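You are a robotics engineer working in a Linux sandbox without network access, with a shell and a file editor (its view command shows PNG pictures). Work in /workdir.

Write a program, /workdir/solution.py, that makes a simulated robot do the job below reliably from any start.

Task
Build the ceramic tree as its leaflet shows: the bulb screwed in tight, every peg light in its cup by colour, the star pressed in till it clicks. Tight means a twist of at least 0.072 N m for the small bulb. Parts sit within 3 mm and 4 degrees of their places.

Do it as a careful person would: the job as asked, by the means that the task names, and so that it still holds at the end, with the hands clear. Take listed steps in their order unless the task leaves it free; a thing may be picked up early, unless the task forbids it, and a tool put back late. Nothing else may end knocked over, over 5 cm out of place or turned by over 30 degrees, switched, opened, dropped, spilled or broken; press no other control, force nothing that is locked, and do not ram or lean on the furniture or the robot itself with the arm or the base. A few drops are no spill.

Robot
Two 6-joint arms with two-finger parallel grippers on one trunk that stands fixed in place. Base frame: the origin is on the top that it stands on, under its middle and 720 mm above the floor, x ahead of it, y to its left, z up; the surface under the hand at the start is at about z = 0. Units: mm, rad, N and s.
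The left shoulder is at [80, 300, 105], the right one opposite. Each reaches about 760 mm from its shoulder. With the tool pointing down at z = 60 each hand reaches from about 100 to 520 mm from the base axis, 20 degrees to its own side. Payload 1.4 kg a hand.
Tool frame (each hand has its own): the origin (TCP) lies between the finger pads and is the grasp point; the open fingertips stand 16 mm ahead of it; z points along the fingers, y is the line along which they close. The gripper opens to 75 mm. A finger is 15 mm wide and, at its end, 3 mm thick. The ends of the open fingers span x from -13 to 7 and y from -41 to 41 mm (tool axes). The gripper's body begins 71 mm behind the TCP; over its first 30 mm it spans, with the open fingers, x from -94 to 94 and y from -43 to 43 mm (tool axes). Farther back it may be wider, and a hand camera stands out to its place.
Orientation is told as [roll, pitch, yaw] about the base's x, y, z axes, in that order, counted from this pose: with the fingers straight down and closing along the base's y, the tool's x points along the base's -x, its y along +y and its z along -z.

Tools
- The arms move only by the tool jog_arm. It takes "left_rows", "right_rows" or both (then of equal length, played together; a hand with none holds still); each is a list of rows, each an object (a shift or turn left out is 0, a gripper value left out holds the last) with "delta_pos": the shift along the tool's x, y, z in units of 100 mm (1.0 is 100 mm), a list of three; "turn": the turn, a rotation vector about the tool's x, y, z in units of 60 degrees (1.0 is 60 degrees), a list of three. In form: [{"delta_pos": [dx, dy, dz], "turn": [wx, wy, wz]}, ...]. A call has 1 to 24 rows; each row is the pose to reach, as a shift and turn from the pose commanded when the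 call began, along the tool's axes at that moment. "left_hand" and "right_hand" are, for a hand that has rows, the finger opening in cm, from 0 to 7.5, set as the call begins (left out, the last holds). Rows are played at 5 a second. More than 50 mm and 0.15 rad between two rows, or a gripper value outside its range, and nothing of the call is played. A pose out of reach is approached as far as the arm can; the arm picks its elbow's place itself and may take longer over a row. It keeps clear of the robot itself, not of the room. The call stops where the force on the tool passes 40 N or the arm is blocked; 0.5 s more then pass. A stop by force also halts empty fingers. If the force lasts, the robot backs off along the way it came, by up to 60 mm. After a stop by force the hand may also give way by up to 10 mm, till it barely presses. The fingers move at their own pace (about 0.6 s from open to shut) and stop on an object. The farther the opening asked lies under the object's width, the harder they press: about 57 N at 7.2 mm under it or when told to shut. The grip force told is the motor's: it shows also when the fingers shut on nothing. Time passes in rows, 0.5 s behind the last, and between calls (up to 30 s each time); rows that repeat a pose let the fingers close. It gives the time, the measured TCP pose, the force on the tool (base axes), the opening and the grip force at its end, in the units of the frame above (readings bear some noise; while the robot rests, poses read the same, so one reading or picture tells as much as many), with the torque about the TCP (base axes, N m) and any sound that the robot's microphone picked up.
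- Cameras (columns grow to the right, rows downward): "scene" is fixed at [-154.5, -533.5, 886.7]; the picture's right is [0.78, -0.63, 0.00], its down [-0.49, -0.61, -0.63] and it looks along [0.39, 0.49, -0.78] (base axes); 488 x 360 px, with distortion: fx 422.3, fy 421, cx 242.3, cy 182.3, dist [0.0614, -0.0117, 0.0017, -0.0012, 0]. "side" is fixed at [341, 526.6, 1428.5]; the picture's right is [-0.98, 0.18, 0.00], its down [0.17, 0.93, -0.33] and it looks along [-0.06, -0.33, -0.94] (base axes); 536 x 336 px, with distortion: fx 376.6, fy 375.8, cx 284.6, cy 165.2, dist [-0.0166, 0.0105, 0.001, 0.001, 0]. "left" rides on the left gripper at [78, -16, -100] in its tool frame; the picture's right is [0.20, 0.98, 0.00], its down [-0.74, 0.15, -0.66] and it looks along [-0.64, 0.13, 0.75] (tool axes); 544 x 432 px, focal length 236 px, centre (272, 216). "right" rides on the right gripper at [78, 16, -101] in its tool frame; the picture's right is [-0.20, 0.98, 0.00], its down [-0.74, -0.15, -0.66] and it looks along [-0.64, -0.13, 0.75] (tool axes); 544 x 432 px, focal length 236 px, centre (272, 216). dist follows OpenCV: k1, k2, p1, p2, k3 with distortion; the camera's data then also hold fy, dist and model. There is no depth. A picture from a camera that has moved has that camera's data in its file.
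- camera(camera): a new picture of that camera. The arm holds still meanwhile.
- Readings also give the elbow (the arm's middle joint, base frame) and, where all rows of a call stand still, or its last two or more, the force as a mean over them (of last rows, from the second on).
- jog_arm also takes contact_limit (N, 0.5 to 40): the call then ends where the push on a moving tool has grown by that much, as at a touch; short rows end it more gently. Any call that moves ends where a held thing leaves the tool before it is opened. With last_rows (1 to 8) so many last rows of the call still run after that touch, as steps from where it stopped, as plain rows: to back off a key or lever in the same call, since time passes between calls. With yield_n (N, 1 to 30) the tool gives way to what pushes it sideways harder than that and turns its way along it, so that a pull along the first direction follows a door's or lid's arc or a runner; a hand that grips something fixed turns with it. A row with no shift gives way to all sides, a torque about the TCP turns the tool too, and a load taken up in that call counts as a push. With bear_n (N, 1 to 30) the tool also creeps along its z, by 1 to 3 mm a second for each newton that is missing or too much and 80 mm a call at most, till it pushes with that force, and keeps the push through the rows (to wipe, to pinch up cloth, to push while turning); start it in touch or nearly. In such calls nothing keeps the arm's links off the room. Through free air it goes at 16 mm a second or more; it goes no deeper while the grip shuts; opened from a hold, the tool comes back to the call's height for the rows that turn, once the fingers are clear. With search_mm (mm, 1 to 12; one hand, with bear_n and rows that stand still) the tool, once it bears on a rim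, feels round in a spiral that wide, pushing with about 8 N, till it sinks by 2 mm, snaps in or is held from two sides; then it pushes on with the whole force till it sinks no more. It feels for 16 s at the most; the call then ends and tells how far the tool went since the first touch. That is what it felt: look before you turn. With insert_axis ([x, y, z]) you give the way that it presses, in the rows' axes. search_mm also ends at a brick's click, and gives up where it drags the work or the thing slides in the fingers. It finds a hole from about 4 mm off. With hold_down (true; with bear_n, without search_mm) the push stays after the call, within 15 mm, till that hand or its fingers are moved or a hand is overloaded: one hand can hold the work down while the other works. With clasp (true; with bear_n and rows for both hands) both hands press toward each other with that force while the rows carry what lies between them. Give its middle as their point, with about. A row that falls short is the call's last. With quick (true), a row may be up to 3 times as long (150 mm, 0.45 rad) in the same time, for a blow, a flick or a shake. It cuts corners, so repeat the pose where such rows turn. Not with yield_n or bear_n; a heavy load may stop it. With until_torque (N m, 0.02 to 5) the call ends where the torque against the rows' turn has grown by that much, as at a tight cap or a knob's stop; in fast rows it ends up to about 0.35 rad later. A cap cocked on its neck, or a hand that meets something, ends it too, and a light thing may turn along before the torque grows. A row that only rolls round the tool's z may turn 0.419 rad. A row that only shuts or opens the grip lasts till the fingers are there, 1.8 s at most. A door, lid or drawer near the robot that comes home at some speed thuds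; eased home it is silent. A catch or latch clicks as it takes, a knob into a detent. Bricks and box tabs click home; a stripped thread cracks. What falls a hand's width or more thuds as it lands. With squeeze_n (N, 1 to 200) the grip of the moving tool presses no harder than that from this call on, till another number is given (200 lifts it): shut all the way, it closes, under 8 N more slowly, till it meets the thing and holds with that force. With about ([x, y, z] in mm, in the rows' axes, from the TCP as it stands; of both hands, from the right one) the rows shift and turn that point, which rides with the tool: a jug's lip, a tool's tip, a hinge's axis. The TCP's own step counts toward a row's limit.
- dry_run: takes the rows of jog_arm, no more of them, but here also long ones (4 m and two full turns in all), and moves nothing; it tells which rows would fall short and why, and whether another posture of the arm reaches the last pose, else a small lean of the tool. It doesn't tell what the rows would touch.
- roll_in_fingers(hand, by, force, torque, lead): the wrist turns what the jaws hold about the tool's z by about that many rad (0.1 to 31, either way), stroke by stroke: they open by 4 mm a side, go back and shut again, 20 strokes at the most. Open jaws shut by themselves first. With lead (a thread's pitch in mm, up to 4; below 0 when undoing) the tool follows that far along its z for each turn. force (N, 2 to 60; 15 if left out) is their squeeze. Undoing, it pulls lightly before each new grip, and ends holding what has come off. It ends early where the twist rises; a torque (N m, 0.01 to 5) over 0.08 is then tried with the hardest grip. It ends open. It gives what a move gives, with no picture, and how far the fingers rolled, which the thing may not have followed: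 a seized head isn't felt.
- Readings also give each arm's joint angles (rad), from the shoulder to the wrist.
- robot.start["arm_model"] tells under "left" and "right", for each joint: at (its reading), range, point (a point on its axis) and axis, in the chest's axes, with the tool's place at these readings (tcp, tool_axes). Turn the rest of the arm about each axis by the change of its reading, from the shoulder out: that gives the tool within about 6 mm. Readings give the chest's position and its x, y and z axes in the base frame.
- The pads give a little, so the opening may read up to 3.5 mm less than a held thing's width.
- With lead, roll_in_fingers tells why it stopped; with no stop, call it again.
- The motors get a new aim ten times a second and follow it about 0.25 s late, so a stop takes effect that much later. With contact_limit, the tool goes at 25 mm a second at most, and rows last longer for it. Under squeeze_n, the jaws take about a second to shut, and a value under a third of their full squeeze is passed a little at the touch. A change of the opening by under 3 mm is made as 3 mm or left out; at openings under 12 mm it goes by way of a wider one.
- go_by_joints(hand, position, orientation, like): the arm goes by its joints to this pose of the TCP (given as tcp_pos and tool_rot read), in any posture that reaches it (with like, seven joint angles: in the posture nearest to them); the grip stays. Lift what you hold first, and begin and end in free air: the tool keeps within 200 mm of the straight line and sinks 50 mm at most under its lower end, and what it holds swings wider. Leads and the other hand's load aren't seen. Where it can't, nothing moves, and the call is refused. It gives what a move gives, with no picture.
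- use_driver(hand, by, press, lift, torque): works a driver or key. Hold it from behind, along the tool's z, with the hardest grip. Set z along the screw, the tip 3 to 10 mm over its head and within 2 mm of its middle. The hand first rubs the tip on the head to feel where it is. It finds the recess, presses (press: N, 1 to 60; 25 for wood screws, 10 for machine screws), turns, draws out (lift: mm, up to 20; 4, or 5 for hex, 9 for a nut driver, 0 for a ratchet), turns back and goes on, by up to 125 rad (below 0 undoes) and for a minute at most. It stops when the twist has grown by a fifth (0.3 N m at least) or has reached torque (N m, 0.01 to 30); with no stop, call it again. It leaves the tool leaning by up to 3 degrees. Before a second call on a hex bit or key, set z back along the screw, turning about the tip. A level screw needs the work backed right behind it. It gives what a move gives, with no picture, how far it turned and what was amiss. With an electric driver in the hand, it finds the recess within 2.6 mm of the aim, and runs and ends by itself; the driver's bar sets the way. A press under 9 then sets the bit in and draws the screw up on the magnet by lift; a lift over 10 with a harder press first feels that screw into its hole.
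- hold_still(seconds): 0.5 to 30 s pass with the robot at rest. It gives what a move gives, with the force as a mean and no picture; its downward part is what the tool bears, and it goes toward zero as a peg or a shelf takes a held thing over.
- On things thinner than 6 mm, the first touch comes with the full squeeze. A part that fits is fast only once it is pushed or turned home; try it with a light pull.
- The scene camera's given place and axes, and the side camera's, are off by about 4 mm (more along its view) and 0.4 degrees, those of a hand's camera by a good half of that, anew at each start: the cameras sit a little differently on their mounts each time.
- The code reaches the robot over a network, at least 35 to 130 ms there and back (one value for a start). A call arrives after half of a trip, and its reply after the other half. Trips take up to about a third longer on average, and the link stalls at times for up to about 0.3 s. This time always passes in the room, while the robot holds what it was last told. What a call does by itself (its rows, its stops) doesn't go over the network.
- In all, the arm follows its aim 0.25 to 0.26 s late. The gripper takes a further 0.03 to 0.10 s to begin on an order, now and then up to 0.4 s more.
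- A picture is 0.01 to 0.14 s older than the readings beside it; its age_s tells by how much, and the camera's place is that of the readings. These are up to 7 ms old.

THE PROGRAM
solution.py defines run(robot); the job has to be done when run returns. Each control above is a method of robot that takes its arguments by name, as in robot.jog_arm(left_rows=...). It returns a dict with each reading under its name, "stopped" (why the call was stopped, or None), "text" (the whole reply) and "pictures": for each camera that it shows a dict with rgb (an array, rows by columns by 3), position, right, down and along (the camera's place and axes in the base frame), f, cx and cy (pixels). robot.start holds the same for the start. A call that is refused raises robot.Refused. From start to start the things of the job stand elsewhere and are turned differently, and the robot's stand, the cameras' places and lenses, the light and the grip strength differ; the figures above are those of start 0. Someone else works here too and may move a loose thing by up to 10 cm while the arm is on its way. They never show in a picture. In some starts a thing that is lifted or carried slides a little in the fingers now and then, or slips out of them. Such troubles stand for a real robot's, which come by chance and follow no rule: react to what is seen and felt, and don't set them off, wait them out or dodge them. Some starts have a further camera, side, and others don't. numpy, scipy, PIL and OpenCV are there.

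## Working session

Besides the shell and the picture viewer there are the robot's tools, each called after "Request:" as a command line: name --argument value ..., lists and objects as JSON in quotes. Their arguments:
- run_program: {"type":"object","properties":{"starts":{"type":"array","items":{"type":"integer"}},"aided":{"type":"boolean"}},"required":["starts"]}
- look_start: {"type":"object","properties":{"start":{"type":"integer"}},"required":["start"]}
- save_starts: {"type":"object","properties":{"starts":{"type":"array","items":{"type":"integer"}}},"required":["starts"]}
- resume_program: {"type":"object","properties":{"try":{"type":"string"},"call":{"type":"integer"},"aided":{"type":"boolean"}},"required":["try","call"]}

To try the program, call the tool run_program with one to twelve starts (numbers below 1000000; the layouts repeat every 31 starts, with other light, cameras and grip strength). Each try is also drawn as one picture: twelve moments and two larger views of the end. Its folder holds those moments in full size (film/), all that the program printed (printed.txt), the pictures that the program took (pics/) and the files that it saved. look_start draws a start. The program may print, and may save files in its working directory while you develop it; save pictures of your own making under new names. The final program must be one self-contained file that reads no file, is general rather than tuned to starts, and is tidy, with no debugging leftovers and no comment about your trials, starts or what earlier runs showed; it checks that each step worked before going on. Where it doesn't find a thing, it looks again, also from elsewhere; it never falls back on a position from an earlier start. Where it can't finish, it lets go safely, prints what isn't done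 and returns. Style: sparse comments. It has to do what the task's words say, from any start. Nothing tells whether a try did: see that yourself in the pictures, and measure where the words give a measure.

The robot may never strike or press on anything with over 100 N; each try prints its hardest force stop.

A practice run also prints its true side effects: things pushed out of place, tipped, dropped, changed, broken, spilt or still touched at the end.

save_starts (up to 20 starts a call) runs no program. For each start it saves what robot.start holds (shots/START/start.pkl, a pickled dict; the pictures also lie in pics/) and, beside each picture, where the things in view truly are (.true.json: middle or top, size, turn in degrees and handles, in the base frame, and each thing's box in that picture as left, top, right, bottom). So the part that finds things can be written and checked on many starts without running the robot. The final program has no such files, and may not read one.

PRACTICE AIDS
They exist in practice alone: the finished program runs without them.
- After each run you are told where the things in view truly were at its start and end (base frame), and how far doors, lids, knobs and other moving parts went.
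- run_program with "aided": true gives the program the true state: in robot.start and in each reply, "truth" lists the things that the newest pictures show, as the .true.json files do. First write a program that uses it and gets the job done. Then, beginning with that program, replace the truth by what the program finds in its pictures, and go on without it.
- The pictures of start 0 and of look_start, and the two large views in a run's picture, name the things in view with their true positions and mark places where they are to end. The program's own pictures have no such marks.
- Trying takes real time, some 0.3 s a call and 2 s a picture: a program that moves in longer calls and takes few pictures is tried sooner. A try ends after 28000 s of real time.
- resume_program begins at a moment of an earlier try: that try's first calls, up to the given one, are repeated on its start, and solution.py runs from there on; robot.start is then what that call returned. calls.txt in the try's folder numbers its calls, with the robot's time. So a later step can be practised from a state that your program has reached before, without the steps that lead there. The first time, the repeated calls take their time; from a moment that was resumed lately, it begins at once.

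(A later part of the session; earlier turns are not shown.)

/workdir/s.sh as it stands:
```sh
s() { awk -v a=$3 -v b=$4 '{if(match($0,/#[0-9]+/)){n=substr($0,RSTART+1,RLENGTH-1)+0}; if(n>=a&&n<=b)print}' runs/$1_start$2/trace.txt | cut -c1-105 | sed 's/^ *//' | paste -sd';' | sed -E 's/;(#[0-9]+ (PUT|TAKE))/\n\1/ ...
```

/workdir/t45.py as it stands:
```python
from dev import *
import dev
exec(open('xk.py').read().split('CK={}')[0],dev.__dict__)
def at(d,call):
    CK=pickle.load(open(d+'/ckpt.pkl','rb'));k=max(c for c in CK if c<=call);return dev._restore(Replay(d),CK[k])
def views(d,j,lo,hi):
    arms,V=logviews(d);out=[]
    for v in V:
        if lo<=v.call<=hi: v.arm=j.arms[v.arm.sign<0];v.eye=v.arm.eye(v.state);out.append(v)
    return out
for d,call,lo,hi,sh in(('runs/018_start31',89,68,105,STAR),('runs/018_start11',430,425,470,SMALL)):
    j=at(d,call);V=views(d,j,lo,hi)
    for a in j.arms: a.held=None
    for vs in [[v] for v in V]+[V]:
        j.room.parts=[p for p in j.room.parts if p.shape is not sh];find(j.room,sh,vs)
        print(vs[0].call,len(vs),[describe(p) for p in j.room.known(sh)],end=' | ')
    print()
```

Request:
run_program --starts '[103,141,104,102,105,109,96,119]' --aided true

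```text
start 103: the program ran to its end; ended at 1461 s after 817 calls; force stops 0; side effects: none; picture: runs/024_start103/film.png
truly, at the start (base frame, mm): large tree tier middle [424.0, 386.0, 43.0], turned 84.0 degrees; red peg light middle [310.0, 519.0, 27.0], turned -113.0 degrees; yellow peg light middle [294.0, -174.0, 27.0], turned 179.0 degrees; red peg light middle [270.0, 395.0, 29.0], turned -90.0 degrees; yellow peg light middle [272.0, -294.0, 29.0], turned -90.0 degrees; red peg light middle [275.0, 262.0, 27.0], turned 136.0 degrees; yellow peg light middle [187.0, -401.0, 6.0], turned 90.0 degrees; medium tree tier middle [407.0, -189.0, 41.0], turned -78.0 degrees; blue peg light middle [270.0, 475.0, 29.0], turned -90.0 degrees; blue peg light middle [188.0, 310.0, 17.0], turned 66.0 degrees; blue peg light middle [296.0, -267.0, 27.0], turned -15.0 degrees; small tree tier middle [347.0, 61.0, 33.0], turned -102.0 degrees; orange peg light middle [270.0, 435.0, 29.0], turned -90.0 degrees; orange peg light middle [272.0, -214.0, 29.0], turned -90.0 degrees; orange peg light middle [235.0, -349.0, 27.0], turned 77.0 degrees; small bulb middle [319.0, -335.0, 21.0], turned 24.0 degrees
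truly, at the end (base frame, mm): large tree tier middle [295.0, 186.0, 73.0], turned 30.0 degrees; red peg light middle [367.0, 227.0, 69.0], turned -132.0 degrees; red peg light middle [222.0, 227.0, 69.0], turned -139.0 degrees; yellow peg light middle [223.0, 144.0, 69.0], turned -39.0 degrees; yellow peg light middle [294.0, 269.0, 69.0], turned -90.0 degrees; medium tree tier middle [295.0, 186.0, 121.0], turned -60.0 degrees; blue peg light middle [324.0, 135.0, 122.0], turned 169.0 degrees; blue peg light middle [266.0, 237.0, 122.0], turned -84.0 degrees; blue peg light middle [345.0, 215.0, 122.0], turned 46.0 degrees; blue peg light middle [244.0, 157.0, 122.0], turned 34.0 degrees; small tree tier middle [295.0, 186.0, 169.0], turned -90.0 degrees; orange peg light middle [324.0, 203.0, 174.0], turned -84.0 degrees; orange peg light middle [266.0, 203.0, 174.0], turned -49.0 degrees; orange peg light middle [295.0, 153.0, 174.0], turned -174.0 degrees; small bulb middle [295.0, 187.0, 68.0], turned -160.0 degrees; yellow star middle [295.0, 186.0, 221.0], turned 91.0 degrees
#52 FETCH bulb(323,-336,21 T93)
calls 817 pics 145 cpu 108

start 141: the program ran to its end; ended at 2575 s after 1393 calls; force stops 0; side effects: none; picture: runs/024_start141/film.png
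truly, at the start (base frame, mm): large tree tier middle [439.0, 438.0, 43.0], turned 105.0 degrees; yellow peg light middle [145.0, -193.0, 6.0], turned 87.0 degrees; red peg light middle [295.0, 352.0, 27.0], turned 0.0 degrees; yellow peg light middle [230.0, -349.0, 27.0], turned 153.0 degrees; red peg light middle [122.0, 261.0, 6.0], turned 90.0 degrees; yellow peg light middle [180.0, -455.0, 17.0], turned 24.0 degrees; medium tree tier middle [340.0, -256.0, 41.0], turned -2.0 degrees; blue peg light middle [238.0, 409.0, 27.0], turned 83.0 degrees; blue peg light middle [190.0, -158.0, 27.0], turned 152.0 degrees; blue peg light middle [212.0, -294.0, 29.0], turned -93.0 degrees; small tree tier middle [386.0, 42.0, 39.0], turned -30.0 degrees; orange peg light middle [292.0, 393.0, 27.0], turned 91.0 degrees; orange peg light middle [250.0, -257.0, 16.0], turned -95.0 degrees; orange peg light middle [253.0, -418.0, 27.0], turned 131.0 degrees; small bulb middle [288.0, -373.0, 37.0], turned -93.0 degrees; yellow star middle [368.0, -377.0, 43.0], turned -93.0 degrees
truly, at the end (base frame, mm): large tree tier middle [245.0, 136.0, 73.0], turned 29.0 degrees; red peg light middle [173.0, 179.0, 69.0], turned 169.0 degrees; yellow peg light middle [171.0, 96.0, 69.0], turned 45.0 degrees; red peg light middle [244.0, 53.0, 69.0], turned -102.0 degrees; yellow peg light middle [316.0, 93.0, 69.0], turned -150.0 degrees; yellow peg light middle [246.0, 219.0, 69.0], turned -170.0 degrees; medium tree tier middle [244.0, 135.0, 121.0], turned 28.0 degrees; blue peg light middle [216.0, 187.0, 122.0], turned 118.0 degrees; blue peg light middle [271.0, 83.0, 122.0], turned 177.0 degrees; blue peg light middle [192.0, 108.0, 122.0], turned -33.0 degrees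; small tree tier middle [244.0, 136.0, 169.0], turned 31.0 degrees; orange peg light middle [215.0, 152.0, 174.0], turned 40.0 degrees; orange peg light middle [244.0, 102.0, 174.0], turned -98.0 degrees; orange peg light middle [273.0, 153.0, 174.0], turned 130.0 degrees; small bulb middle [245.0, 137.0, 68.0], turned -20.0 degrees; yellow star middle [244.0, 136.0, 221.0], turned 92.0 degrees
#183 FETCH redl(128,260,6 T90)
#191 TROUBLE the fingers missed the red peg light
#192 SEARCH red peg light
#199 FETCH redl(128,245,6 T90)
#207 TROUBLE the fingers missed the red peg light
#208 SEARCH red peg light
#209 FETCH redl(125,231,6 T91)
#469 TROUBLE the left arm stopped: out of reach
#484 TROUBLE the left arm stopped: out of reach
calls 1393 pics 244 cpu 254

start 104: the program ran to its end; ended at 1571 s after 868 calls; force stops 0; side effects: none; picture: runs/024_start104/film.png
truly, at the start (base frame, mm): large tree tier middle [417.0, 467.0, 43.0], turned 71.0 degrees; red peg light middle [270.0, 515.0, 29.0], turned -90.0 degrees; yellow peg light middle [305.0, -178.0, 16.0], turned -101.0 degrees; red peg light middle [270.0, 395.0, 29.0], turned -90.0 degrees; yellow peg light middle [264.0, -306.0, 29.0], turned -89.0 degrees; red peg light middle [163.0, 321.0, 6.0], turned -91.0 degrees; yellow peg light middle [290.0, -403.0, 27.0], turned -98.0 degrees; medium tree tier middle [398.0, -200.0, 41.0], turned -77.0 degrees; blue peg light middle [270.0, 475.0, 29.0], turned -90.0 degrees; blue peg light middle [263.0, -146.0, 29.0], turned -89.0 degrees; blue peg light middle [264.0, -266.0, 29.0], turned -89.0 degrees; small tree tier middle [420.0, 27.0, 33.0], turned -80.0 degrees; orange peg light middle [270.0, 435.0, 29.0], turned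 -90.0 degrees; orange peg light middle [140.0, -365.0, 6.0], turned -55.0 degrees; small bulb middle [345.0, -341.0, 37.0], turned -89.0 degrees; yellow star middle [425.0, -340.0, 43.0], turned -89.0 degrees
truly, at the end (base frame, mm): large tree tier middle [295.0, 186.0, 73.0], turned 30.0 degrees; red peg light middle [222.0, 227.0, 69.0], turned -170.0 degrees; yellow peg light middle [295.0, 269.0, 69.0], turned -69.0 degrees; red peg light middle [366.0, 227.0, 69.0], turned -90.0 degrees; yellow peg light middle [223.0, 144.0, 69.0], turned -31.0 degrees; red peg light middle [295.0, 102.0, 69.0], turned -137.0 degrees; yellow peg light middle [367.0, 144.0, 69.0], turned -11.0 degrees; medium tree tier middle [295.0, 187.0, 121.0], turned -60.0 degrees; blue peg light middle [266.0, 238.0, 122.0], turned -61.0 degrees; blue peg light middle [346.0, 215.0, 122.0], turned -89.0 degrees; blue peg light middle [245.0, 158.0, 122.0], turned -38.0 degrees; small tree tier middle [296.0, 186.0, 169.0], turned -89.0 degrees; orange peg light middle [324.0, 203.0, 174.0], turned -99.0 degrees; orange peg light middle [296.0, 153.0, 174.0], turned -107.0 degrees; small bulb middle [296.0, 186.0, 68.0], turned -20.0 degrees; yellow star middle [296.0, 186.0, 221.0], turned 91.0 degrees
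#275 FETCH redl(165,320,6 T90)
#346 TROUBLE the red peg light does not sit right [0.0 0.0 0.0|0.0 0.0 0.0]
#346 SEARCH red peg light
#866 SEARCH yellow peg light
calls 868 pics 157 cpu 119

start 102: the program ran to its end; ended at 1734 s after 936 calls; force stops 0; side effects: none; picture: runs/024_start102/film.png
truly, at the start (base frame, mm): large tree tier middle [458.0, 349.0, 43.0], turned 87.0 degrees; red peg light middle [270.0, 415.0, 29.0], turned -90.0 degrees; yellow peg light middle [204.0, -240.0, 6.0], turned 79.0 degrees; red peg light middle [270.0, 295.0, 29.0], turned -90.0 degrees; red peg light middle [188.0, 140.0, 17.0], turned -147.0 degrees; medium tree tier middle [410.0, -270.0, 41.0], turned -78.0 degrees; blue peg light middle [270.0, 375.0, 29.0], turned -90.0 degrees; blue peg light middle [300.0, -199.0, 27.0], turned -145.0 degrees; small tree tier middle [438.0, 104.0, 43.0], turned -142.0 degrees; orange peg light middle [270.0, 335.0, 29.0], turned -90.0 degrees; orange peg light middle [304.0, -296.0, 27.0], turned -66.0 degrees; orange peg light middle [315.0, -410.0, 27.0], turned -149.0 degrees; small bulb middle [406.0, -475.0, 21.0], turned 19.0 degrees; yellow star middle [435.0, -410.0, 43.0], turned -90.0 degrees; tree parts board middle [375.0, -340.0, 13.0], turned -90.0 degrees; tree work board middle [355.0, 245.0, 11.0], turned -90.0 degrees
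truly, at the end (base frame, mm): large tree tier middle [293.0, 87.0, 73.0], turned 29.0 degrees; red peg light middle [222.0, 129.0, 69.0], turned -140.0 degrees; yellow peg light middle [221.0, 46.0, 69.0], turned -43.0 degrees; red peg light middle [366.0, 128.0, 69.0], turned 52.0 degrees; yellow peg light middle [294.0, 170.0, 69.0], turned 128.0 degrees; medium tree tier middle [295.0, 87.0, 121.0], turned -59.0 degrees; blue peg light middle [344.0, 117.0, 122.0], turned 168.0 degrees; blue peg light middle [244.0, 57.0, 122.0], turned -38.0 degrees; small tree tier middle [294.0, 86.0, 169.0], turned -89.0 degrees; orange peg light middle [265.0, 102.0, 174.0], turned -138.0 degrees; orange peg light middle [294.0, 52.0, 174.0], turned 20.0 degrees; orange peg light middle [322.0, 103.0, 174.0], turned -98.0 degrees; small bulb middle [295.0, 87.0, 68.0], turned 167.0 degrees; yellow star middle [294.0, 86.0, 221.0], turned 92.0 degrees; tree parts board middle [375.0, -340.0, 13.0], turned -90.0 degrees; tree work board middle [355.0, 245.0, 11.0], turned -90.0 degrees
#222 TROUBLE the left arm stopped: stopped in row 6 (left hand): the held t
#222 SEARCH large tier
#435 FETCH yell(297,-549,6 T93)
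#496 TROUBLE the right arm stopped: stopped in row 9 (right hand): the held
#497 SEARCH medium tier
#545 TROUBLE the medium tier does not sit right [-1.5 0.9 -1.0|-1.7 2.5 -0.
#692 FETCH blul(154,196,6 T90)
calls 936 pics 161 cpu 129

start 105: the program ran to its end; ended at 1312 s after 745 calls; force stops 0; side effects: none; picture: runs/024_start105/film.png
truly, at the start (base frame, mm): large tree tier middle [457.0, 425.0, 43.0], turned 99.0 degrees; red peg light middle [270.0, 415.0, 29.0], turned -90.0 degrees; yellow peg light middle [216.0, -202.0, 17.0], turned 97.0 degrees; red peg light middle [270.0, 295.0, 29.0], turned -90.0 degrees; red peg light middle [156.0, 86.0, 6.0], turned 43.0 degrees; yellow peg light middle [232.0, -431.0, 27.0], turned 173.0 degrees; medium tree tier middle [385.0, -217.0, 41.0], turned 171.0 degrees; blue peg light middle [270.0, 375.0, 29.0], turned -90.0 degrees; blue peg light middle [289.0, -145.0, 6.0], turned 179.0 degrees; small tree tier middle [459.0, 46.0, 43.0], turned 71.0 degrees; orange peg light middle [270.0, 335.0, 29.0], turned -90.0 degrees; orange peg light middle [275.0, -415.0, 29.0], turned -90.0 degrees; small bulb middle [323.0, -409.0, 21.0], turned -26.0 degrees; yellow star middle [435.0, -410.0, 43.0], turned -90.0 degrees; tree work board middle [355.0, 245.0, 11.0], turned -90.0 degrees; tree parts board middle [375.0, -340.0, 13.0], turned -90.0 degrees
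truly, at the end (base frame, mm): large tree tier middle [294.0, 87.0, 73.0], turned 30.0 degrees; red peg light middle [366.0, 129.0, 69.0], turned -89.0 degrees; yellow peg light middle [294.0, 170.0, 69.0], turned -176.0 degrees; yellow peg light middle [221.0, 45.0, 70.0], turned -42.0 degrees; red peg light middle [221.0, 129.0, 70.0], turned -126.0 degrees; medium tree tier middle [294.0, 87.0, 121.0], turned -152.0 degrees; blue peg light middle [345.0, 115.0, 122.0], turned -6.0 degrees; blue peg light middle [242.0, 59.0, 122.0], turned -42.0 degrees; small tree tier middle [295.0, 86.0, 169.0], turned 30.0 degrees; orange peg light middle [267.0, 103.0, 174.0], turned -139.0 degrees; orange peg light middle [295.0, 53.0, 174.0], turned 13.0 degrees; orange peg light middle [324.0, 103.0, 174.0], turned -31.0 degrees; small bulb middle [295.0, 87.0, 68.0], turned -96.0 degrees; yellow star middle [295.0, 86.0, 221.0], turned 92.0 degrees; tree parts board middle [375.0, -340.0, 13.0], turned -90.0 degrees; tree work board middle [355.0, 245.0, 11.0], turned -90.0 degrees
calls 745 pics 129 cpu 70

start 109: the program ran to its end; ended at 1470 s after 809 calls; force stops 0; side effects: none; picture: runs/024_start109/film.png
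truly, at the start (base frame, mm): large tree tier middle [419.0, 391.0, 43.0], turned -84.0 degrees; red peg light middle [169.0, 481.0, 17.0], turned -137.0 degrees; yellow peg light middle [185.0, -237.0, 27.0], turned -179.0 degrees; red peg light middle [220.0, 295.0, 29.0], turned -90.0 degrees; yellow peg light middle [254.0, -368.0, 27.0], turned 108.0 degrees; red peg light middle [216.0, 180.0, 27.0], turned 84.0 degrees; yellow peg light middle [184.0, -437.0, 27.0], turned -37.0 degrees; medium tree tier middle [368.0, -238.0, 41.0], turned 133.0 degrees; blue peg light middle [220.0, 375.0, 29.0], turned -90.0 degrees; blue peg light middle [219.0, -209.0, 29.0], turned -89.0 degrees; blue peg light middle [125.0, 238.0, 6.0], turned 101.0 degrees; blue peg light middle [221.0, -329.0, 29.0], turned -89.0 degrees; small tree tier middle [376.0, 162.0, 43.0], turned -124.0 degrees; orange peg light middle [284.0, 335.0, 27.0], turned 73.0 degrees; orange peg light middle [221.0, -289.0, 29.0], turned -89.0 degrees; orange peg light middle [253.0, -411.0, 27.0], turned -19.0 degrees
truly, at the end (base frame, mm): large tree tier middle [244.0, 88.0, 73.0], turned -150.0 degrees; red peg light middle [244.0, 5.0, 69.0], turned 45.0 degrees; yellow peg light middle [171.0, 47.0, 69.0], turned -129.0 degrees; red peg light middle [172.0, 130.0, 69.0], turned -140.0 degrees; yellow peg light middle [316.0, 45.0, 69.0], turned 110.0 degrees; red peg light middle [317.0, 129.0, 69.0], turned -177.0 degrees; yellow peg light middle [245.0, 171.0, 69.0], turned 33.0 degrees; medium tree tier middle [244.0, 88.0, 121.0], turned -150.0 degrees; blue peg light middle [294.0, 116.0, 122.0], turned -123.0 degrees; blue peg light middle [272.0, 36.0, 122.0], turned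 -40.0 degrees; blue peg light middle [214.0, 138.0, 122.0], turned 120.0 degrees; blue peg light middle [193.0, 59.0, 122.0], turned 2.0 degrees; small tree tier middle [245.0, 88.0, 169.0], turned -90.0 degrees; orange peg light middle [216.0, 105.0, 174.0], turned 22.0 degrees; orange peg light middle [245.0, 55.0, 174.0], turned 25.0 degrees; orange peg light middle [274.0, 105.0, 174.0], turned 20.0 degrees
#213 FETCH blul(123,241,6 T91)
#403 TROUBLE the yellow peg light has moved
#619 TROUBLE the left arm stopped: stopped in row 5 (left hand): the held t
#620 SEARCH small tier
calls 809 pics 155 cpu 106

start 96: the program ran to its end; ended at 1396 s after 821 calls; force stops 0; side effects: none; picture: runs/024_start96/film.png
truly, at the start (base frame, mm): large tree tier middle [462.0, 399.0, 43.0], turned 36.0 degrees; red peg light middle [228.0, 506.0, 6.0], turned 28.0 degrees; red peg light middle [270.0, 295.0, 29.0], turned -90.0 degrees; yellow peg light middle [304.0, -388.0, 27.0], turned -65.0 degrees; red peg light middle [192.0, 166.0, 17.0], turned 159.0 degrees; yellow peg light middle [241.0, -475.0, 27.0], turned -106.0 degrees; medium tree tier middle [399.0, -239.0, 41.0], turned -105.0 degrees; blue peg light middle [270.0, 375.0, 29.0], turned -90.0 degrees; blue peg light middle [271.0, -206.0, 29.0], turned -89.0 degrees; blue peg light middle [270.0, 255.0, 29.0], turned -90.0 degrees; small tree tier middle [439.0, -1.0, 40.0], turned 98.0 degrees; orange peg light middle [270.0, 335.0, 29.0], turned -90.0 degrees; orange peg light middle [304.0, -420.0, 27.0], turned -171.0 degrees; small bulb middle [383.0, -364.0, 21.0], turned -13.0 degrees; yellow star middle [435.0, -398.0, 43.0], turned -89.0 degrees; tree parts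 board middle [373.0, -329.0, 13.0], turned -89.0 degrees
truly, at the end (base frame, mm): large tree tier middle [295.0, 88.0, 73.0], turned -30.0 degrees; red peg light middle [223.0, 129.0, 69.0], turned -25.0 degrees; yellow peg light middle [222.0, 46.0, 69.0], turned -71.0 degrees; red peg light middle [367.0, 130.0, 69.0], turned -59.0 degrees; yellow peg light middle [295.0, 171.0, 70.0], turned 19.0 degrees; medium tree tier middle [296.0, 87.0, 121.0], turned -60.0 degrees; blue peg light middle [346.0, 116.0, 122.0], turned -79.0 degrees; blue peg light middle [245.0, 59.0, 122.0], turned -41.0 degrees; small tree tier middle [296.0, 86.0, 169.0], turned 150.0 degrees; orange peg light middle [267.0, 103.0, 174.0], turned -140.0 degrees; orange peg light middle [297.0, 53.0, 174.0], turned -1.0 degrees; orange peg light middle [325.0, 103.0, 174.0], turned -142.0 degrees; small bulb middle [295.0, 87.0, 68.0], turned 147.0 degrees; yellow star middle [296.0, 86.0, 221.0], turned 92.0 degrees; tree parts board middle [374.0, -329.0, 13.0], turned -89.0 degrees; tree work board middle [355.0, 245.0, 11.0], turned -90.0 degrees
calls 821 pics 140 cpu 80

start 119: the program ran to its end; ended at 1340 s after 748 calls; force stops 0; side effects: none; picture: runs/024_start119/film.png
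truly, at the start (base frame, mm): large tree tier middle [384.0, 405.0, 43.0], turned 162.0 degrees; red peg light middle [239.0, 444.0, 27.0], turned -93.0 degrees; yellow peg light middle [197.0, -237.0, 27.0], turned -22.0 degrees; red peg light middle [257.0, 306.0, 16.0], turned -89.0 degrees; yellow peg light middle [243.0, -356.0, 27.0], turned 64.0 degrees; red peg light middle [257.0, 161.0, 27.0], turned 37.0 degrees; yellow peg light middle [308.0, -501.0, 17.0], turned -37.0 degrees; medium tree tier middle [396.0, -277.0, 41.0], turned 173.0 degrees; blue peg light middle [220.0, 375.0, 29.0], turned -90.0 degrees; blue peg light middle [225.0, -215.0, 29.0], turned -90.0 degrees; blue peg light middle [268.0, -325.0, 16.0], turned 100.0 degrees; small tree tier middle [370.0, 53.0, 43.0], turned 84.0 degrees; orange peg light middle [220.0, 335.0, 29.0], turned -90.0 degrees; orange peg light middle [264.0, -293.0, 16.0], turned 87.0 degrees; orange peg light middle [255.0, -418.0, 27.0], turned 45.0 degrees; small bulb middle [352.0, -392.0, 21.0], turned -91.0 degrees
truly, at the end (base frame, mm): large tree tier middle [244.0, 88.0, 73.0], turned 89.0 degrees; red peg light middle [242.0, 4.0, 69.0], turned 128.0 degrees; yellow peg light middle [246.0, 171.0, 69.0], turned 74.0 degrees; red peg light middle [173.0, 131.0, 69.0], turned -36.0 degrees; yellow peg light middle [171.0, 47.0, 69.0], turned 110.0 degrees; medium tree tier middle [245.0, 88.0, 121.0], turned -150.0 degrees; blue peg light middle [216.0, 139.0, 122.0], turned -60.0 degrees; blue peg light middle [194.0, 59.0, 122.0], turned 152.0 degrees; small tree tier middle [246.0, 88.0, 169.0], turned 32.0 degrees; orange peg light middle [217.0, 104.0, 174.0], turned -160.0 degrees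; orange peg light middle [247.0, 55.0, 174.0], turned -154.0 degrees; orange peg light middle [274.0, 105.0, 174.0], turned 84.0 degrees; small bulb middle [245.0, 87.0, 68.0], turned -64.0 degrees; yellow star middle [246.0, 88.0, 221.0], turned 95.0 degrees; tree parts board middle [325.0, -340.0, 13.0], turned -90.0 degrees; tree work board middle [305.0, 245.0, 11.0], turned -90.0 degrees
calls 748 pics 132 cpu 112
```

```bash
cd /workdir && . ./s.sh; grep -h "TROUBLE\|SEARCH\|FETCH\|LAYDOWN" runs/024_start141/trace.txt | cut -c1-110; echo; s 024 141 455 560 | cut -c1-900
```

```text
#183 FETCH redl(128,260,6 T90)
#191 TROUBLE the fingers missed the red peg light
#192 SEARCH red peg light
#199 FETCH redl(128,245,6 T90)
#207 TROUBLE the fingers missed the red peg light
#208 SEARCH red peg light
#209 FETCH redl(125,231,6 T91)
#219 LAYDOWN
#469 TROUBLE the left arm stopped: out of reach
#484 TROUBLE the left arm stopped: out of reach
#507 TROUBLE the left arm stopped: out of reach
#519 TROUBLE the left arm stopped: out of reach
#569 TROUBLE the left arm stopped: out of reach
#678 TROUBLE the medium tier does not sit right [0.8 0.4 -1.1|-2.1 3.7 0.4] 0.63
#973 TROUBLE the orange peg light does not sit right [0.0 0.0 0.0|0.0 -0.0 0.0] 0.0
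#973 SEARCH orange peg light
#1023 TROUBLE the orange peg light does not sit right [0.0 0.0 0.0|0.0 0.0 0.0] 0.0
#1023 SEARCH orange peg light
#1038 FETCH oral(486,49,6 T89)
#1050 LAYDOWN
#1098 TROUBLE the orange peg light does not sit right [0.0 0.0 0.0|-0.0 -0.0 0.0] 0.0
#1098 SEARCH orange peg light
#1143 TROUBLE the orange peg light does not sit right [0.0 0.0 0.0|0.0 0.0 -0.0] 0.0
#1143 SEARCH orange peg light
#1209 TROUBLE the orange peg light does not sit right [1.4 -0.8 1.8|3.5 6.3 0.2] 0.14
#1209 SEARCH orange peg light
#1220 FETCH oral(310,42,8 T89)
#1228 LAYDOWN

#460 held [0.5 -0.0 0.2|-0.1 0.3 -0.3] [29 38];host [0.2 -0.5 -1.4|0.3 0.5 -0.0] [134 331] -91.0;#463 held [0.0 -0.0 -0.3|-0.2 -0.2 -0.4] [29 37];host [0.2 -0.2 0.2|-0.1 0.1 -0.0] [149 352] -91.0;#469 TROUBLE the left arm stopped: out of reach
#470 PUT left [174.  92.  52.] built;#472 held [0.1 -0.1 -0.0|0.1 0.7 0.1] [27 37];host [-0.3 -0.3 0.3|0.1 -0.0 -0.2] [141 337] -91.2;#475 held [0.1 0.0 -0.2|-0.2 -0.4 -0.3] [30 37];host [-0.1 0.3 0.3|-0.1 -0.1 -0.0] [144 353] -91.2;#484 TROUBLE the left arm stopped: out of reach
#485 PUT left [174.  92.  53.] built;#487 held [0.1 -0.0 0.0|-0.0 0.5 -0.1] [28 37];host [0.3 0.6 0.3|0.0 -0.1 0.1] [137 337] -91.1;#491 held [0.1 -0.1 0.0|0.1 0.4 0.3] [29 37];host [-0.0 -0.6 -0.1|-0.1 -0.0 -0.0] [146 353] -91.2;dip0 [ 0.4  1.  -3.5] [-0.   0.2 -0.9];dip2.5 [-0.   0.1 -0.8];dip4.5 [-0.   0.1 -0.8];up;#507 TROUBLE the left arm stopped: out of reach
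#508 PUT left [174.  92.  53.] built;#510 held [0.1 0.0 -0.1|-0.1 0.1 -0.2] [30 37];host [0.4 0.8 -0.3|0.0 0.0 0.2] [145 341] -91.0;#517 held [0.1 0.0 -0.2|-0.1 -0.3 -0.3] [29 37];host [-0.5 -0.8 0.7|-0.1 -0.1 -0.1] [146 355] -91.1;#519 TROUBLE the left arm stopped: out of reach
#520 PUT left [318. -80.   6.] relay;#528 held [-0.6 -0.2 -0.2|0.2 -0.6 0.5] [32 38];#531 held [0.1 0.0 0.1|0.0 0.0 0.1] [24 34];#534 down [-0.1 0.5 -1.1|-0.4 0.2 -0.2];#537 EXAMINE yell(302,-81,7 T90);found ['yell(302,-83,7 T89)']
#541 TAKE left yell(302,-83,7 T89) az 90 tilt 67.5;#551 held [-0.5 -0.2 -0.3|0.0 -0.4 -0.1] [23 39];width 11.7
#551 PUT left [174.  92.  53.] built;#559 held [0.5 0.2 0.1|-0.1 0.5 -0.3] [27 39];host [0.8 1.7 -0.3|0.0 0.0 0.4] [134 330] -90.7
```

```bash
cd /workdir && for n in 103 141 104 102 105 109 96 119; do echo "== $n"; awk '/TAKE.* stas/{f=1} f' runs/024_start$n/trace.txt | grep -v "bear\|dip" | cut -c1-90 | sed 's/^ *//' | paste -sd';' | cut -c1-900; done
```

```text
== 103
#729 TAKE right stas(435,-330,42 S) az 180 tilt -52.5;#739 held [0.3 -1.0 0.7|1.5 -4.0 1.1] [ 73 138];width 11.8;#739 PUT right [302. 186. 190.] built;#742 held [-0.3 -0.2 -0.1|0.1 0.7 0.3] [ 77 140];host [0.0 -0.2 0.2|-0.0 -0.0 -0.0] [65 70] -0.1;up;IN [ 2.  -0.2];#759 down [-2.3 0.3 -1.1|-0.2 -1.5 -0.1];host [0.1 -0.1 0.0|-0.0 -0.0 -0.0] [65 71] -0.1;#762 check [0.1 -0.4 0.6|0.2 0.2 -0.2] 0.61;#762 TAKE right stas(435,-330,42 S) az 0 tilt -52.5;#772 held [0.8 -1.0 0.1|-0.0 0.1 1.5] [ 77 142];width 11.8;#772 PUT right [302. 186. 190.] built;#775 held [-0.5 -0.2 -0.2|0.6 -1.8 -0.7] [ 67 128];host [-0.5 -0.5 0.1|-0.1 -0.1 -0.2] [ 77 190] -91.4;#779 held [0.2 0.0 -0.2|0.2 0.2 -0.3] [ 72 128];host [-0.1 -0.6 0.1|-0.1 -0.0 0.1] [ 79 212] -91.3;IN [0. 0.];SOUND 793 snap;host [-1.6 -0.8 0.4|-0.1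 0.2 0.3] [ 78 228] -91.0;#797 down [-1.7 -1.2 -0.1|1.9 -1.0 -0.3];host [-0.1 0.4 -0.8|-0.1 -0.2 0.9
== 141
#1314 TAKE right stas(362,-384,42 S) az 180 tilt -37.5;#1327 held [-1.2 0.6 0.5|-0.5 -2.5 1.4] [ 78 132];width 11.7;#1327 PUT right [248. 132. 191.] built;#1330 held [-0.4 -0.3 0.1|-0.3 0.9 0.4] [ 71 132];host [0.9 0.2 0.5|-0.0 0.0 0.1] [68 75] -3.9;IN [0. 0.];#1339 down [-0.7 0.3 0.4|-0.4 -1.2 0.2];host [0.7 1.0 0.3|-0.0 0.1 0.2] [69 74] -3.8;#1342 check [-0.2 -1.1 -0.0|0.2 1.3 -1.0] 0.78;#1342 TAKE right stas(362,-384,42 S) az 0 tilt -37.5;#1350 held [0.3 0.4 0.7|0.9 -0.6 1.7] [ 72 133];width 11.7;#1350 PUT right [248. 132. 191.] built;#1353 held [0.1 -0.2 0.2|-0.2 -0.1 0.5] [ 63 119];host [0.8 -1.1 -0.3|0.0 -0.2 -0.1] [ 98 222] -91.2;#1356 held [-0.1 -0.1 0.1|0.1 0.0 0.4] [ 56 110];host [0.3 -0.3 -0.1|-0.1 -0.0 -0.0] [102 222] -91.2;#1360 held [0.2 0.3 0.1|-0.4 0.8 -0.6] [ 64 125];host [-0.1 -0.0 0.1|0.0 -0.1 -0.0] [100 226] -91.2;IN [0. 0.];SOUND 1374 snap;host [0.0 -0.4 0.4|-0.1 -0.
== 104
#817 TAKE right stas(417,-346,42 S) az 180 tilt -52.5;#829 held [-0.1 -1.1 1.4|1.6 -0.6 0.8] [ 65 129];width 11.8;#829 PUT right [296. 182. 191.] built;#834 held [0.1 -0.6 -0.4|-0.3 0.9 -0.8] [ 71 142];host [-1.0 0.1 -0.9|-0.0 0.0 0.7] [ 79 195] -90.1;IN [0. 0.];SOUND 846 snap;host [-0.6 0.4 0.2|-0.1 -0.1 -0.2] [ 62 221] -90.3;#848 down [-1.7 -1.2 0.9|1.5 -0.2 -0.1];host [0.5 0.4 -0.5|-0.0 -0.1 -0.1] [ 42 179] -90.4;#851 check [0.2 0.2 0.7|0.4 0.9 -0.7] 0.82;#866 inspected ['yell(289,267,70 S)'];#866 SEARCH yellow peg light;calls 868 pics 157 cpu 119
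== 102
#878 TAKE right stas(434,-406,42 S) az 180 tilt -37.5;#890 held [-0.2 0.4 0.6|0.1 -1.0 0.8] [ 68 104];width 11.5;#890 PUT right [291.  91. 190.] built;#895 held [-0.3 -0.4 0.3|-1.1 0.5 -0.3] [ 71 119];host [0.3 -0.3 -0.1|-0.0 -0.1 -0.1] [101 222] -89.2;#898 held [-0.0 -0.1 0.3|-0.2 1.0 0.2] [ 74 123];host [0.8 -0.1 -0.1|-0.0 -0.1 -0.1] [ 95 234] -89.2;IN [0. 0.];SOUND 913 snap;host [-0.5 -1.0 1.0|-0.3 0.4 -0.2] [103 262] -89.4;#919 down [0.7 -0.8 -0.3|2.7 -2.4 -0.9];host [-2.0 -1.1 -0.3|-0.1 -0.2 0.6] [ 69 207] -88.9;#922 check [-1.0 0.6 0.6|3.0 0.7 2.1] 0.85;#935 inspected [];calls 936 pics 161 cpu 129
== 105
#696 TAKE right stas(431,-415,42 S) az 180 tilt -37.5;#708 held [2.1 0.1 1.4|0.2 -0.4 1.4] [ 74 130];width 11.6;#708 PUT right [297.  84. 190.] built;#713 held [0.3 -0.5 -0.2|-0.8 -0.4 0.2] [ 65 134];host [-0.4 0.3 0.1|-0.1 -0.1 -0.0] [ 92 218] -90.8;#718 held [0.1 0.1 0.1|-0.2 1.0 -0.1] [ 69 138];host [0.8 -0.2 -0.2|-0.1 0.2 -0.0] [ 88 221] -90.8;IN [0. 0.];SOUND 728 snap;host [-0.8 -0.8 0.4|-0.1 -0.2 0.1] [ 89 244] -90.7;#730 down [0.3 0.1 1.1|2.4 -1.4 -1.1];host [0.4 0.4 0.1|-0.0 0.1 0.0] [ 71 218] -90.7;#733 check [-0.7 0.7 0.3|1.4 0.8 2.3] 0.86;#744 inspected [];calls 745 pics 129 cpu 70
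== 109
#756 TAKE right stas(391,-395,42 S) az 180 tilt -37.5;#767 held [-0.4 -0.1 0.3|1.4 0.5 3.0] [ 71 140];width 11.7;#767 PUT right [245.  93. 190.] built;#772 held [0.2 0.0 0.1|0.4 0.8 -0.5] [ 65 133];host [0.1 -0.3 -0.6|-0.0 -0.3 -0.0] [ 99 222] -89.1;#775 held [-0.1 -0.1 0.0|-0.1 0.4 0.1] [ 69 131];host [0.3 0.1 0.2|0.0 -0.1 -0.0] [ 95 224] -89.1;IN [0. 0.];SOUND 790 snap;host [-0.4 -0.0 0.3|-0.2 0.4 0.1] [ 85 245] -89.0;#793 down [0.4 -1.2 0.6|1.7 -1.8 -0.5];host [0.7 -0.6 -0.3|-0.0 -0.2 -0.0] [ 70 208] -89.1;#796 check [-0.7 0.7 -0.2|0.8 0.9 3.0] 0.85;#808 inspected [];calls 809 pics 155 cpu 106
== 96
#770 TAKE right stas(440,-402,42 S) az 180 tilt -37.5;#781 held [-1.1 -0.7 -0.4|0.9 -0.6 0.3] [ 77 123];width 11.7;#781 PUT right [305.  85. 190.] built;#786 held [-0.2 -0.2 0.1|0.1 0.2 0.0] [ 74 117];host [0.4 -0.6 -0.4|-0.0 -0.3 -0.1] [103 220] -90.1;#793 held [-0.0 -0.1 0.4|-0.1 0.9 0.4] [ 75 114];host [-0.3 -0.2 0.2|-0.0 -0.0 0.0] [ 98 225] -90.1;IN [0. 0.];SOUND 804 snap;host [0.4 -0.5 0.1|-0.1 0.3 0.0] [ 99 244] -90.1;#806 down [-0.4 -1.4 0.7|1.8 -1.4 -0.9];host [0.7 -0.4 0.2|-0.1 -0.1 -0.5] [ 58 186] -90.6;#809 check [0.1 0.2 -1.1|-1.1 0.3 0.1] 0.86;#820 inspected [];calls 821 pics 140 cpu 80
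== 119
#695 TAKE right stas(373,-412,42 S) az 180 tilt -37.5;#706 held [-0.4 -0.3 -0.2|1.0 0.4 1.9] [ 78 134];width 11.6;#706 PUT right [234.  85. 189.] built;#711 held [0.1 -0.1 -0.1|0.0 0.1 -0.6] [ 75 124];host [1.0 0.4 1.1|0.0 0.1 2.8] [103 222] -87.4;#713 held [0.1 0.1 -0.1|-0.1 -0.0 -0.2] [ 73 125];host [-0.5 0.5 0.3|0.0 -0.0 0.2] [103 225] -87.2;IN [0. 0.];SOUND 729 snap;host [0.8 0.5 0.4|-0.1 -0.0 -1.3] [ 99 246] -88.5;#733 down [0.5 -2.2 0.6|1.3 -1.0 -0.8];host [-0.5 0.2 -0.2|-0.1 0.0 0.1] [ 71 211] -88.5;#736 check [-0.6 0.8 0.4|3.3 0.2 4.3] 0.85;#747 inspected [];calls 748 pics 132 cpu 112
```

```bash
cd /workdir && . ./s.sh; s 024 141 930 1290 | cut -c1-1100; cat t22.py
```

```text
#930 down [0.3 -0.2 -0.2|1.7 -0.6 0.1];host [0.7 0.9 1.5|0.1 0.1 -0.3] [ 92 241] -90.9;#933 check [0.0 0.0 0.0|0.0 0.0 0.0] None
#933 TAKE right oral(246,-261,16 T90) az 270 tilt -60.0;#944 held [-0.4 0.8 -0.1|-0.0 0.4 -0.2] [56 68];width 11.7
#944 PUT right [248.  99. 159.] built;#948 held [0.0 0.3 -0.2|-0.5 -0.1 0.7] [45 70];host [0.0 0.0 0.0|0.0 0.0 0.0] [ 17 245] -90.9;#953 held [0.2 0.1 -0.2|-0.1 0.4 0.1] [46 70];host [0.0 0.0 0.0|0.0 0.0 0.0] [ 18 225] -90.9;dip0 [ 0.4  0.9 -4.2] [-0.1 -0.3  2. ];dip2.5 [-0.  -0.6  3. ];dip4.5 [-1.7 -3.5  2.8];up;dip0 [-0.3 -1.1 -3.4] [-0.7 -2.2  1.5];dip2.5 [-0.7 -2.2  3. ];dip4.5 [-2.6 -5.2  8.8];IN [0.6 1.9];#970 down [-1.8 -3.5 -1.0|0.3 -0.5 -0.4];SOUND 971 thud;host [0.0 0.0 0.0|0.0 0.0 0.0] [ 10 237] -90.9;#973 TROUBLE the orange peg light does not sit right [0.0 0.0 0.0|0.0 -0.0 0.0] 0.0;#973 SEARCH orange peg light;#980 EXAMINE oral(396,-66,16 T0);found ['oral(393,-65,5 T90)']
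#985 TAKE right oral(393,-65,5 T90) az 270 tilt -90.0;#994 held [-0.0 0.8 0.2|-0.1 0.8 0.4] [39 61];width 11.7
#994 PUT right [248.  99. 159.] built;#998 held [-0.0 -0.0 -0.1|-0.0 0.3 0.1] [38 69];host [0.0 0.0 0.0|0.0 0.0 0.0] [  8 256] -90.9;#1001 held [0.2 0.0 -0.0|0.0 -0.8 0.6] [34 61];host [0.0 0.0 0.0|0.0 0.0 0.0] [  5 242] -90.9;dip0 [ 0.7  0.6 -4.1] [ 0.1 -0.   1. ];dip2.5 [-0.2 -0.5  3.1];dip4.5 [-2.1 -2.5  3. ];up;dip0 [ 0.2 -1.5 -3.7] [-0.1 -2.5  3.1];dip2.5 [-0.2 -3.7  3. ];dip4.5 [-2.1 -5.6  9.2];IN [0.3 2. ];#1020 down [-0.9 -2.5 -1.5|0.2 -0.1 -0.8];SOUND 1021 thud;host [0.0 0.0 0.0|0.0 0.0 0.0] [  7 257] -90.9;#1023 TROUBLE the orange peg light does not sit right [0.0 0.0 0.0|0.0 0.0 0.0] 0.0;#1023 SEARCH orange peg light;#1030 EXAMINE oral(486,49,6 T90);found ['oral(486,49,6 T89)'];#1038 FETCH oral(486,49,6 T89);#1050 LAYDOWN;#1057 EXAMINE oral(196,-33,6 T88);found ['oral(195,-32,7 T91)']
#1063 TAKE right oral(195,-32,7 T91) az 260 tilt -82.5;#1078 held [0.2 0.9 0.2|-0.3 -0.3 0.6] [51 66];width 11.2
#1078 PUT right [248.  99. 159.] built;#1081 held [0.0 0.0 0.1|0.0 0.5 -0.0] [34 68];host [0.0 0.0 0.0|0.0 0.0 0.0] [ 31 252] -90.9;#1084 held [-0.1 0.1 -0.1|0.0 0.2 -0.1] [38 66];host [0.0 0.0 0.0|0.0 0.0 0.0] [ 16 235] -90.9;dip0 [ 0.5  0.3 -2.9] [-0.5 -0.1  2.9];dip2.5 [-1.4 -1.8  6.8];IN [0. 0.];#1095 down [-0.9 -1.4 -1.3|1.1 0.1 -0.1];SOUND 1096 thud;host [0.0 0.0 0.0|0.0 0.0 0.0] [ 24 247] -90.9;#1098 TROUBLE the orange peg light does not sit right [0.0 0.0 0.0|-0.0 -0.0 0.0] 0.0;#1098 SEARCH orange peg light;#1109 EXAMINE oral(229,-105,6 T92);found ['oral(228,-103,6 T91)']
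#1113 TAKE right oral(228,-103,6 T91) az 270 tilt -67.5;#1123 held [-0.6 0.9 -0.0|-0.0 0.1 -0.1] [42 66];width 11.7
#1123 PUT right [248.  99. 159.] built;#1126 held [0.1 0.0 0.0|-0.2 -0.0 0.3] [41 71];host [0.0 0.0 0.0|0.0 0.0 0.0] [ 14 248] -90.9;#1130 held [0.6 0.1 -0.2|-0.3 -0.6 0.7] [46 71];host [0.0 0.0 0.0|0.0 0.0 0.0] [ 13 231] -90.9;dip0 [ 0.2  0.7 -3.8] [-0.2 -0.1  2.5];dip2.5 [-1.2 -1.7  7.7];IN [0. 0.];#1140 down [-1.0 -0.9 -0.2|0.9 -0.7 -1.0];SOUND 1141 thud;host [0.0 0.0 0.0|0.0 0.0 0.0] [ 21 238] -90.9;#1143 TROUBLE the orange peg light does not sit right [0.0 0.0 0.0|0.0 0.0 -0.0] 0.0;#1143 SEARCH orange peg light;#1150 EXAMINE oral(345,-60,16 T2);found ['oral(344,-56,7 T89)']
#1154 TAKE right oral(344,-56,7 T89) az 260 tilt -60.0;#1165 held [-0.8 1.0 -0.5|-0.7 -1.3 0.7] [54 63];width 11.2
#1165 PUT right [ 341. -184.   16.] relay;#1170 held [0.3 -0.3 0.4|-0.0 0.4 0.1] [47 67];#1172 held [-0.3 -0.1 0.2|0.1 0.2 -0.1] [43 65];#1174 down [0.4 -0.3 -1.1|-0.5 -0.8 -0.3];#1177 EXAMINE oral(349,-198,17 T91);found ['oral(350,-196,17 T89)']
#1181 TAKE right oral(350,-196,17 T89) az 270 tilt -52.5;#1190 held [-0.6 0.9 0.4|0.8 0.5 -1.3] [50 67];width 11.7
#1190 PUT right [248.  99. 159.] built;#1194 held [0.2 0.3 -0.2|-0.3 -0.6 0.3] [53 68];host [0.0 0.0 0.0|0.0 0.0 0.0] [ 21 241] -90.9;#1198 held [0.2 0.0 -0.1|-0.2 -0.6 0.2] [47 68];host [0.0 0.0 0.0|0.0 0.0 0.0] [ 14 215] -90.9;dip0 [ 0.1  0.9 -3.7] [-0.7  0.1  2.3];dip2.5 [-1.4 -1.7  7.3];IN [0. 0.];#1206 down [-0.8 -1.3 -1.4|0.8 -0.6 -0.1];host [-1.7 -1.6 -2.0|0.3 -0.0 -4.0] [ 81 241] -94.9;#1209 TROUBLE the orange peg light does not sit right [1.4 -0.8 1.8|3.5 6.3 0.2] 0.14;#1209 SEARCH orange peg light;#1216 EXAMINE oral(309,43,6 T90);found ['oral(310,42,8 T89)'];#1220 FETCH oral(310,42,8 T89);#1228 LAYDOWN;#1235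 EXAMINE oral(200,-43,7 T90);found ['oral(199,-39,7 T88)']
#1239 TAKE right oral(199,-39,7 T88) az 260 tilt -90.0;#1248 held [0.7 1.0 0.8|-0.1 1.6 0.1] [42 63];width 11.7
#1248 PUT right [244.  97. 157.] built;#1252 held [0.0 0.0 0.1|0.0 0.4 0.2] [38 66];host [0.0 0.0 0.0|0.0 0.0 0.0] [ 12 258] -94.9;#1255 held [0.1 0.0 0.0|-0.0 0.0 0.0] [23 66];host [0.0 0.0 0.0|0.0 0.0 0.0] [  5 242] -94.9;dip0 [ 0.3  0.3 -2.5] [-0.4 -0.1  1.3];dip2.5 [-1.2 -0.9  1.4];dip4.5 [-2.7 -3.4  1.1];up;dip0 [ 0.1 -1.4 -3.6] [-0.7 -2.2  1.3];dip2.5 [-1.5 -2.9  1.3];dip4.5 [-3.2 -4.8  2.6];up;dip0 [ 0.9  2.5 -4.4] [0.3 1.5 3.2];dip2.5 [-0.3  1.1  8.2];IN [-0.4 -2. ];#1285 down [-0.1 2.0 -0.4|1.3 -0.3 -0.3];host [0.0 0.0 0.0|0.0 0.0 0.0] [ 17 256] -94.9;#1288 check [0.4 -0.1 -0.7|0.1 2.1 -0.2] 0.46;#1288 STRAIGHT [1.8 1.6 0.1|-0.3 -0.0 3.8]
from dev import *
d=sys.argv[1];names=sys.argv[2].split(',');lo,hi=(int(x) for x in sys.argv[3:5])
R=Replay(d);last={}
for i,(n,k,o) in enumerate(R.log):
    if isinstance(o,str) or not lo<=i<=hi: continue
    for t in o.get('truth') or []:
        if any(x in t['name'] for x in names):
            s=(tuple(t['centre']),t['tilt'],t['yaw'])
            key=t['name']
            if s not in last.setdefault(key,[]): print(i+1,t['name'],*s);last[key].append(s)
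```

```bash
cd /workdir && . ./s.sh; s 024 104 290 400 | cut -c1-900; cat t47.py t23.py
```

```text
#290 LAYDOWN;#296 EXAMINE redl(453,279,16 T89);found ['redl(449,274,17 T89)']
#300 TAKE left redl(449,274,17 T89) az 90 tilt 60.0;#314 held [-2.2 0.6 3.1|-0.3 13.4 -0.3] [31 46];width 11.6
#314 PUT left [293.  98.  53.] built;#319 held [-0.1 -0.1 0.0|0.0 0.1 0.0] [15 36];host [-0.8 1.0 0.8|0.2 0.0 -0.1] [142 387] -91.9;#322 held [0.1 -0.0 0.0|0.0 -0.0 0.0] [15 36];host [-0.0 -0.1 0.3|-0.1 -0.0 0.1] [156 414] -91.9;dip0 [ 0.   0.5 -3.7] [ 0.  -0.3  2. ];dip2.5 [-1.6 -0.7  1.7];dip4.5 [-3.1 -1.2  1.7];up;dip0 [-2.1  0.  -3.7] [-1.4 -0.4  1.9];dip2.5 [-3.4 -1.2  1.8];dip4.5 [-5.4 -1.3  1.9];up;dip0 [ 2.   1.  -3.2] [2.8 0.3 3.1];dip2.5 [ 3.1 -0.2  6.8];IN [-2.  -0.4];#343 down [2.0 0.8 0.4|-0.9 -0.2 -1.2];host [-0.9 1.1 -0.2|0.1 -0.0 4.9] [156 388] -87.0;#346 TROUBLE the red peg light does not sit right [0.0 0.0 0.0|0.0 0.0 0.0] 0.0;#346 SEARCH red peg light;#347 EXAMINE redl(226,60,6 T90);found ['redl(227,59,4 T89)']
#352 TAKE right redl(227,59,4 T89) az 100 tilt 90.0;#363 held [1.2 -0.9 0.3|0.1 -0.5 -0.2] [41 53];width 11.6
#363 PUT right [318. -40.   6.] relay;#367 held [0.1 0.0 -0.1|0.0 -0.4 -0.2] [33 55];#369 held [-0.1 -0.0 -0.1|-0.0 0.3 -0.4] [26 44];#372 down [-0.4 0.1 -0.7|0.6 -0.9 -0.4];#375 EXAMINE redl(302,-40,7 T89);found ['redl(301,-36,6 T88)']
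#379 TAKE right redl(301,-36,6 T88) az 270 tilt -52.5;#389 held [0.7 -0.6 0.2|0.2 0.3 -0.1] [54 57];width 11.6
#389 PUT right [299. 100.  53.] built;#392 held [0.1 -0.1 0.5|-0.1 -1.1 0.3] [55 71];host [0.0 0.0 0.0|0.0 0.0 0.0] [ 44 306] -87.0;#395 held [0.2 0.1 -0.1|-0.2 -0.0 0.4] [55 71];host [0.0 0.0 0.0|0.0 0.0 0.0] [ 60 299] -87.0;dip0 [-0.2  0.1 -4.6] [-0.1  0.9  0.9];dip2.5 [-0.3  1.   5.4];IN [0. 0.]
"""t47.py run:call ... overlays of the held part and its host in views taken while putting"""
exec(open('t45.py').read().split('for d,call')[0])
import functools
@functools.lru_cache(2)
def allviews(d): return logviews(d)[1]
def scene(d,call):
    j=at(d,call);v=[v for v in allviews(d) if v.call==call][0];a=j.arms[v.arm.sign<0];v.arm=a;v.eye=a.eye(v.state)
    a.q=v.state[0];a.aim=a.q+v.state[1];a.play=v.state[2];a.width=v.opening
    tiers=[p for p in j.room.parts if isinstance(p.shape,Tier) and p.kind=='built']
    host=max(tiers,key=lambda p:p.pose[0][2]) if tiers else j.room.stand
    return j,a,v,host
def truth(d,call):
    return Replay(d).log[call-1][2].get('truth') or []
if __name__=='__main__':
  ims=[]
  for arg in sys.argv[2:]:
    n,call=arg.split(':');d=glob.glob(f'runs/{sys.argv[1]}_start{n}')[0];call=int(call);j,a,v,host=scene(d,call)
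    j.look=None;j.measure_held(a,v);hp=fit(host.shape,host.pose,[v],np.diag([1,1,.7,.004,.004,.03 if host is not j.room.stand else .003]),(5,3,2));P=compose(a.pose(),a.held.pose)
    im=overlay(v,[(host.shape,hp),(a.held.shape,P)],2.5,2,(P[0],100));cv2.putText(im,arg,(3,14),0,.5,(0,255,255));ims.append(im)
    T=truth(d,call);print(arg,'mine',(P[0]+P[1][:,2]*a.held.shape.height/2).round(1),hp[0].round(1),[(t['name'][:6],t['centre'],t['yaw']) for t in T if NAMES.get(t['name']) is host.shape or NAMES.get(t['name']) is a.held.shape and t['centre'][2]>P[0][2]])
  ims+=[ims[0]*0]*(-len(ims)%3);cv2.imwrite('v/a.png',np.vstack([np.hstack(ims[i:i+3]) for i in range(0,len(ims),3)]))
from dev import *
d=sys.argv[1];R=Replay(d);ims=[];sc=float(sys.argv[2]);box=[int(x) for x in sys.argv[3].split(',')]
cams=[i+1 for i,l in enumerate(R.log) if l[0]=='camera']
for n in sys.argv[4:]:
    n=min(cams,key=lambda c:abs(c-int(n)));p=list(R.log[n-1][2]['pictures'].values())[0];im=cv2.imdecode(p['rgb'],1)[box[1]:box[3],box[0]:box[2],::-1]
    im=cv2.resize(im,None,fx=sc,fy=sc,interpolation=cv2.INTER_CUBIC).copy();cv2.putText(im,str(n),(5,20),0,.7,(0,255,255),2);ims.append(im)
w=max(1,1400//ims[0].shape[1]);ims+= [ims[0]*0]*(-len(ims)%w if len(ims)>w else 0)
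cv2.imwrite('v/a.png',np.vstack([np.hstack(ims[i:i+w]) for i in range(0,len(ims),w)]))
```

```bash
cd /workdir && export OMP_NUM_THREADS=1 OPENBLAS_NUM_THREADS=1 && cat t45.py | head -30; python3 t47.py 024 141:948 141:953 141:1084 141:1198 104:322 104:395
```

```text
from dev import *
import dev
exec(open('xk.py').read().split('CK={}')[0],dev.__dict__)
def at(d,call):
    CK=pickle.load(open(d+'/ckpt.pkl','rb'));k=max(c for c in CK if c<=call);return dev._restore(Replay(d),CK[k])
def views(d,j,lo,hi):
    arms,V=logviews(d);out=[]
    for v in V:
        if lo<=v.call<=hi: v.arm=j.arms[v.arm.sign<0];v.eye=v.arm.eye(v.state);out.append(v)
    return out
for d,call,lo,hi,sh in(('runs/018_start31',89,68,105,STAR),('runs/018_start11',430,425,470,SMALL)):
    j=at(d,call);V=views(d,j,lo,hi)
    for a in j.arms: a.held=None
    for vs in [[v] for v in V]+[V]:
        j.room.parts=[p for p in j.room.parts if p.shape is not sh];find(j.room,sh,vs)
        print(vs[0].call,len(vs),[describe(p) for p in j.room.known(sh)],end=' | ')
    print()
141:948 mine [247.9 100.4 206. ] [247.7 132.2 135.3] [('small ', [244.0, 136.0, 169.0], 31.0), ('orange', [245.0, 105.0, 207.0], 59.0)]
141:953 mine [249.1  99.6 189.3] [247.7 132.3 135.6] [('small ', [244.0, 136.0, 169.0], 31.0), ('orange', [215.0, 152.0, 174.0], 40.0), ('orange', [247.0, 104.0, 190.0], 58.0), ('orange', [273.0, 153.0, 174.0], 131.0)]
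141:1084 mine [247.5 100.2 187. ] [247.2 132.  136.2] [('small ', [243.0, 133.0, 169.0], 24.0), ('orange', [216.0, 153.0, 174.0], 33.0), ('orange', [245.0, 104.0, 187.0], 114.0), ('orange', [274.0, 147.0, 174.0], 124.0)]
141:1198 mine [248.5  99.9 189.4] [246.3 133.4 136. ] [('small ', [243.0, 133.0, 169.0], 23.0), ('orange', [217.0, 153.0, 174.0], 32.0), ('orange', [247.0, 104.0, 190.0], -53.0), ('orange', [274.0, 146.0, 174.0], 123.0)]
104:322 mine [292.6  96.8  82.5] [294.8 183.2  41.4] [('large ', [295.0, 185.0, 73.0], 29.0), ('red pe', [224.0, 228.0, 69.0], -171.0), ('red pe', [368.0, 225.0, 69.0], -91.0), ('red pe', [291.0, 99.0, 84.0], 92.0)]
104:395 mine [297.9 100.3  85.8] [291.9 182.8  40.7] [('large ', [294.0, 186.0, 73.0], 34.0), ('red pe', [300.0, 103.0, 86.0], -135.0)]
```

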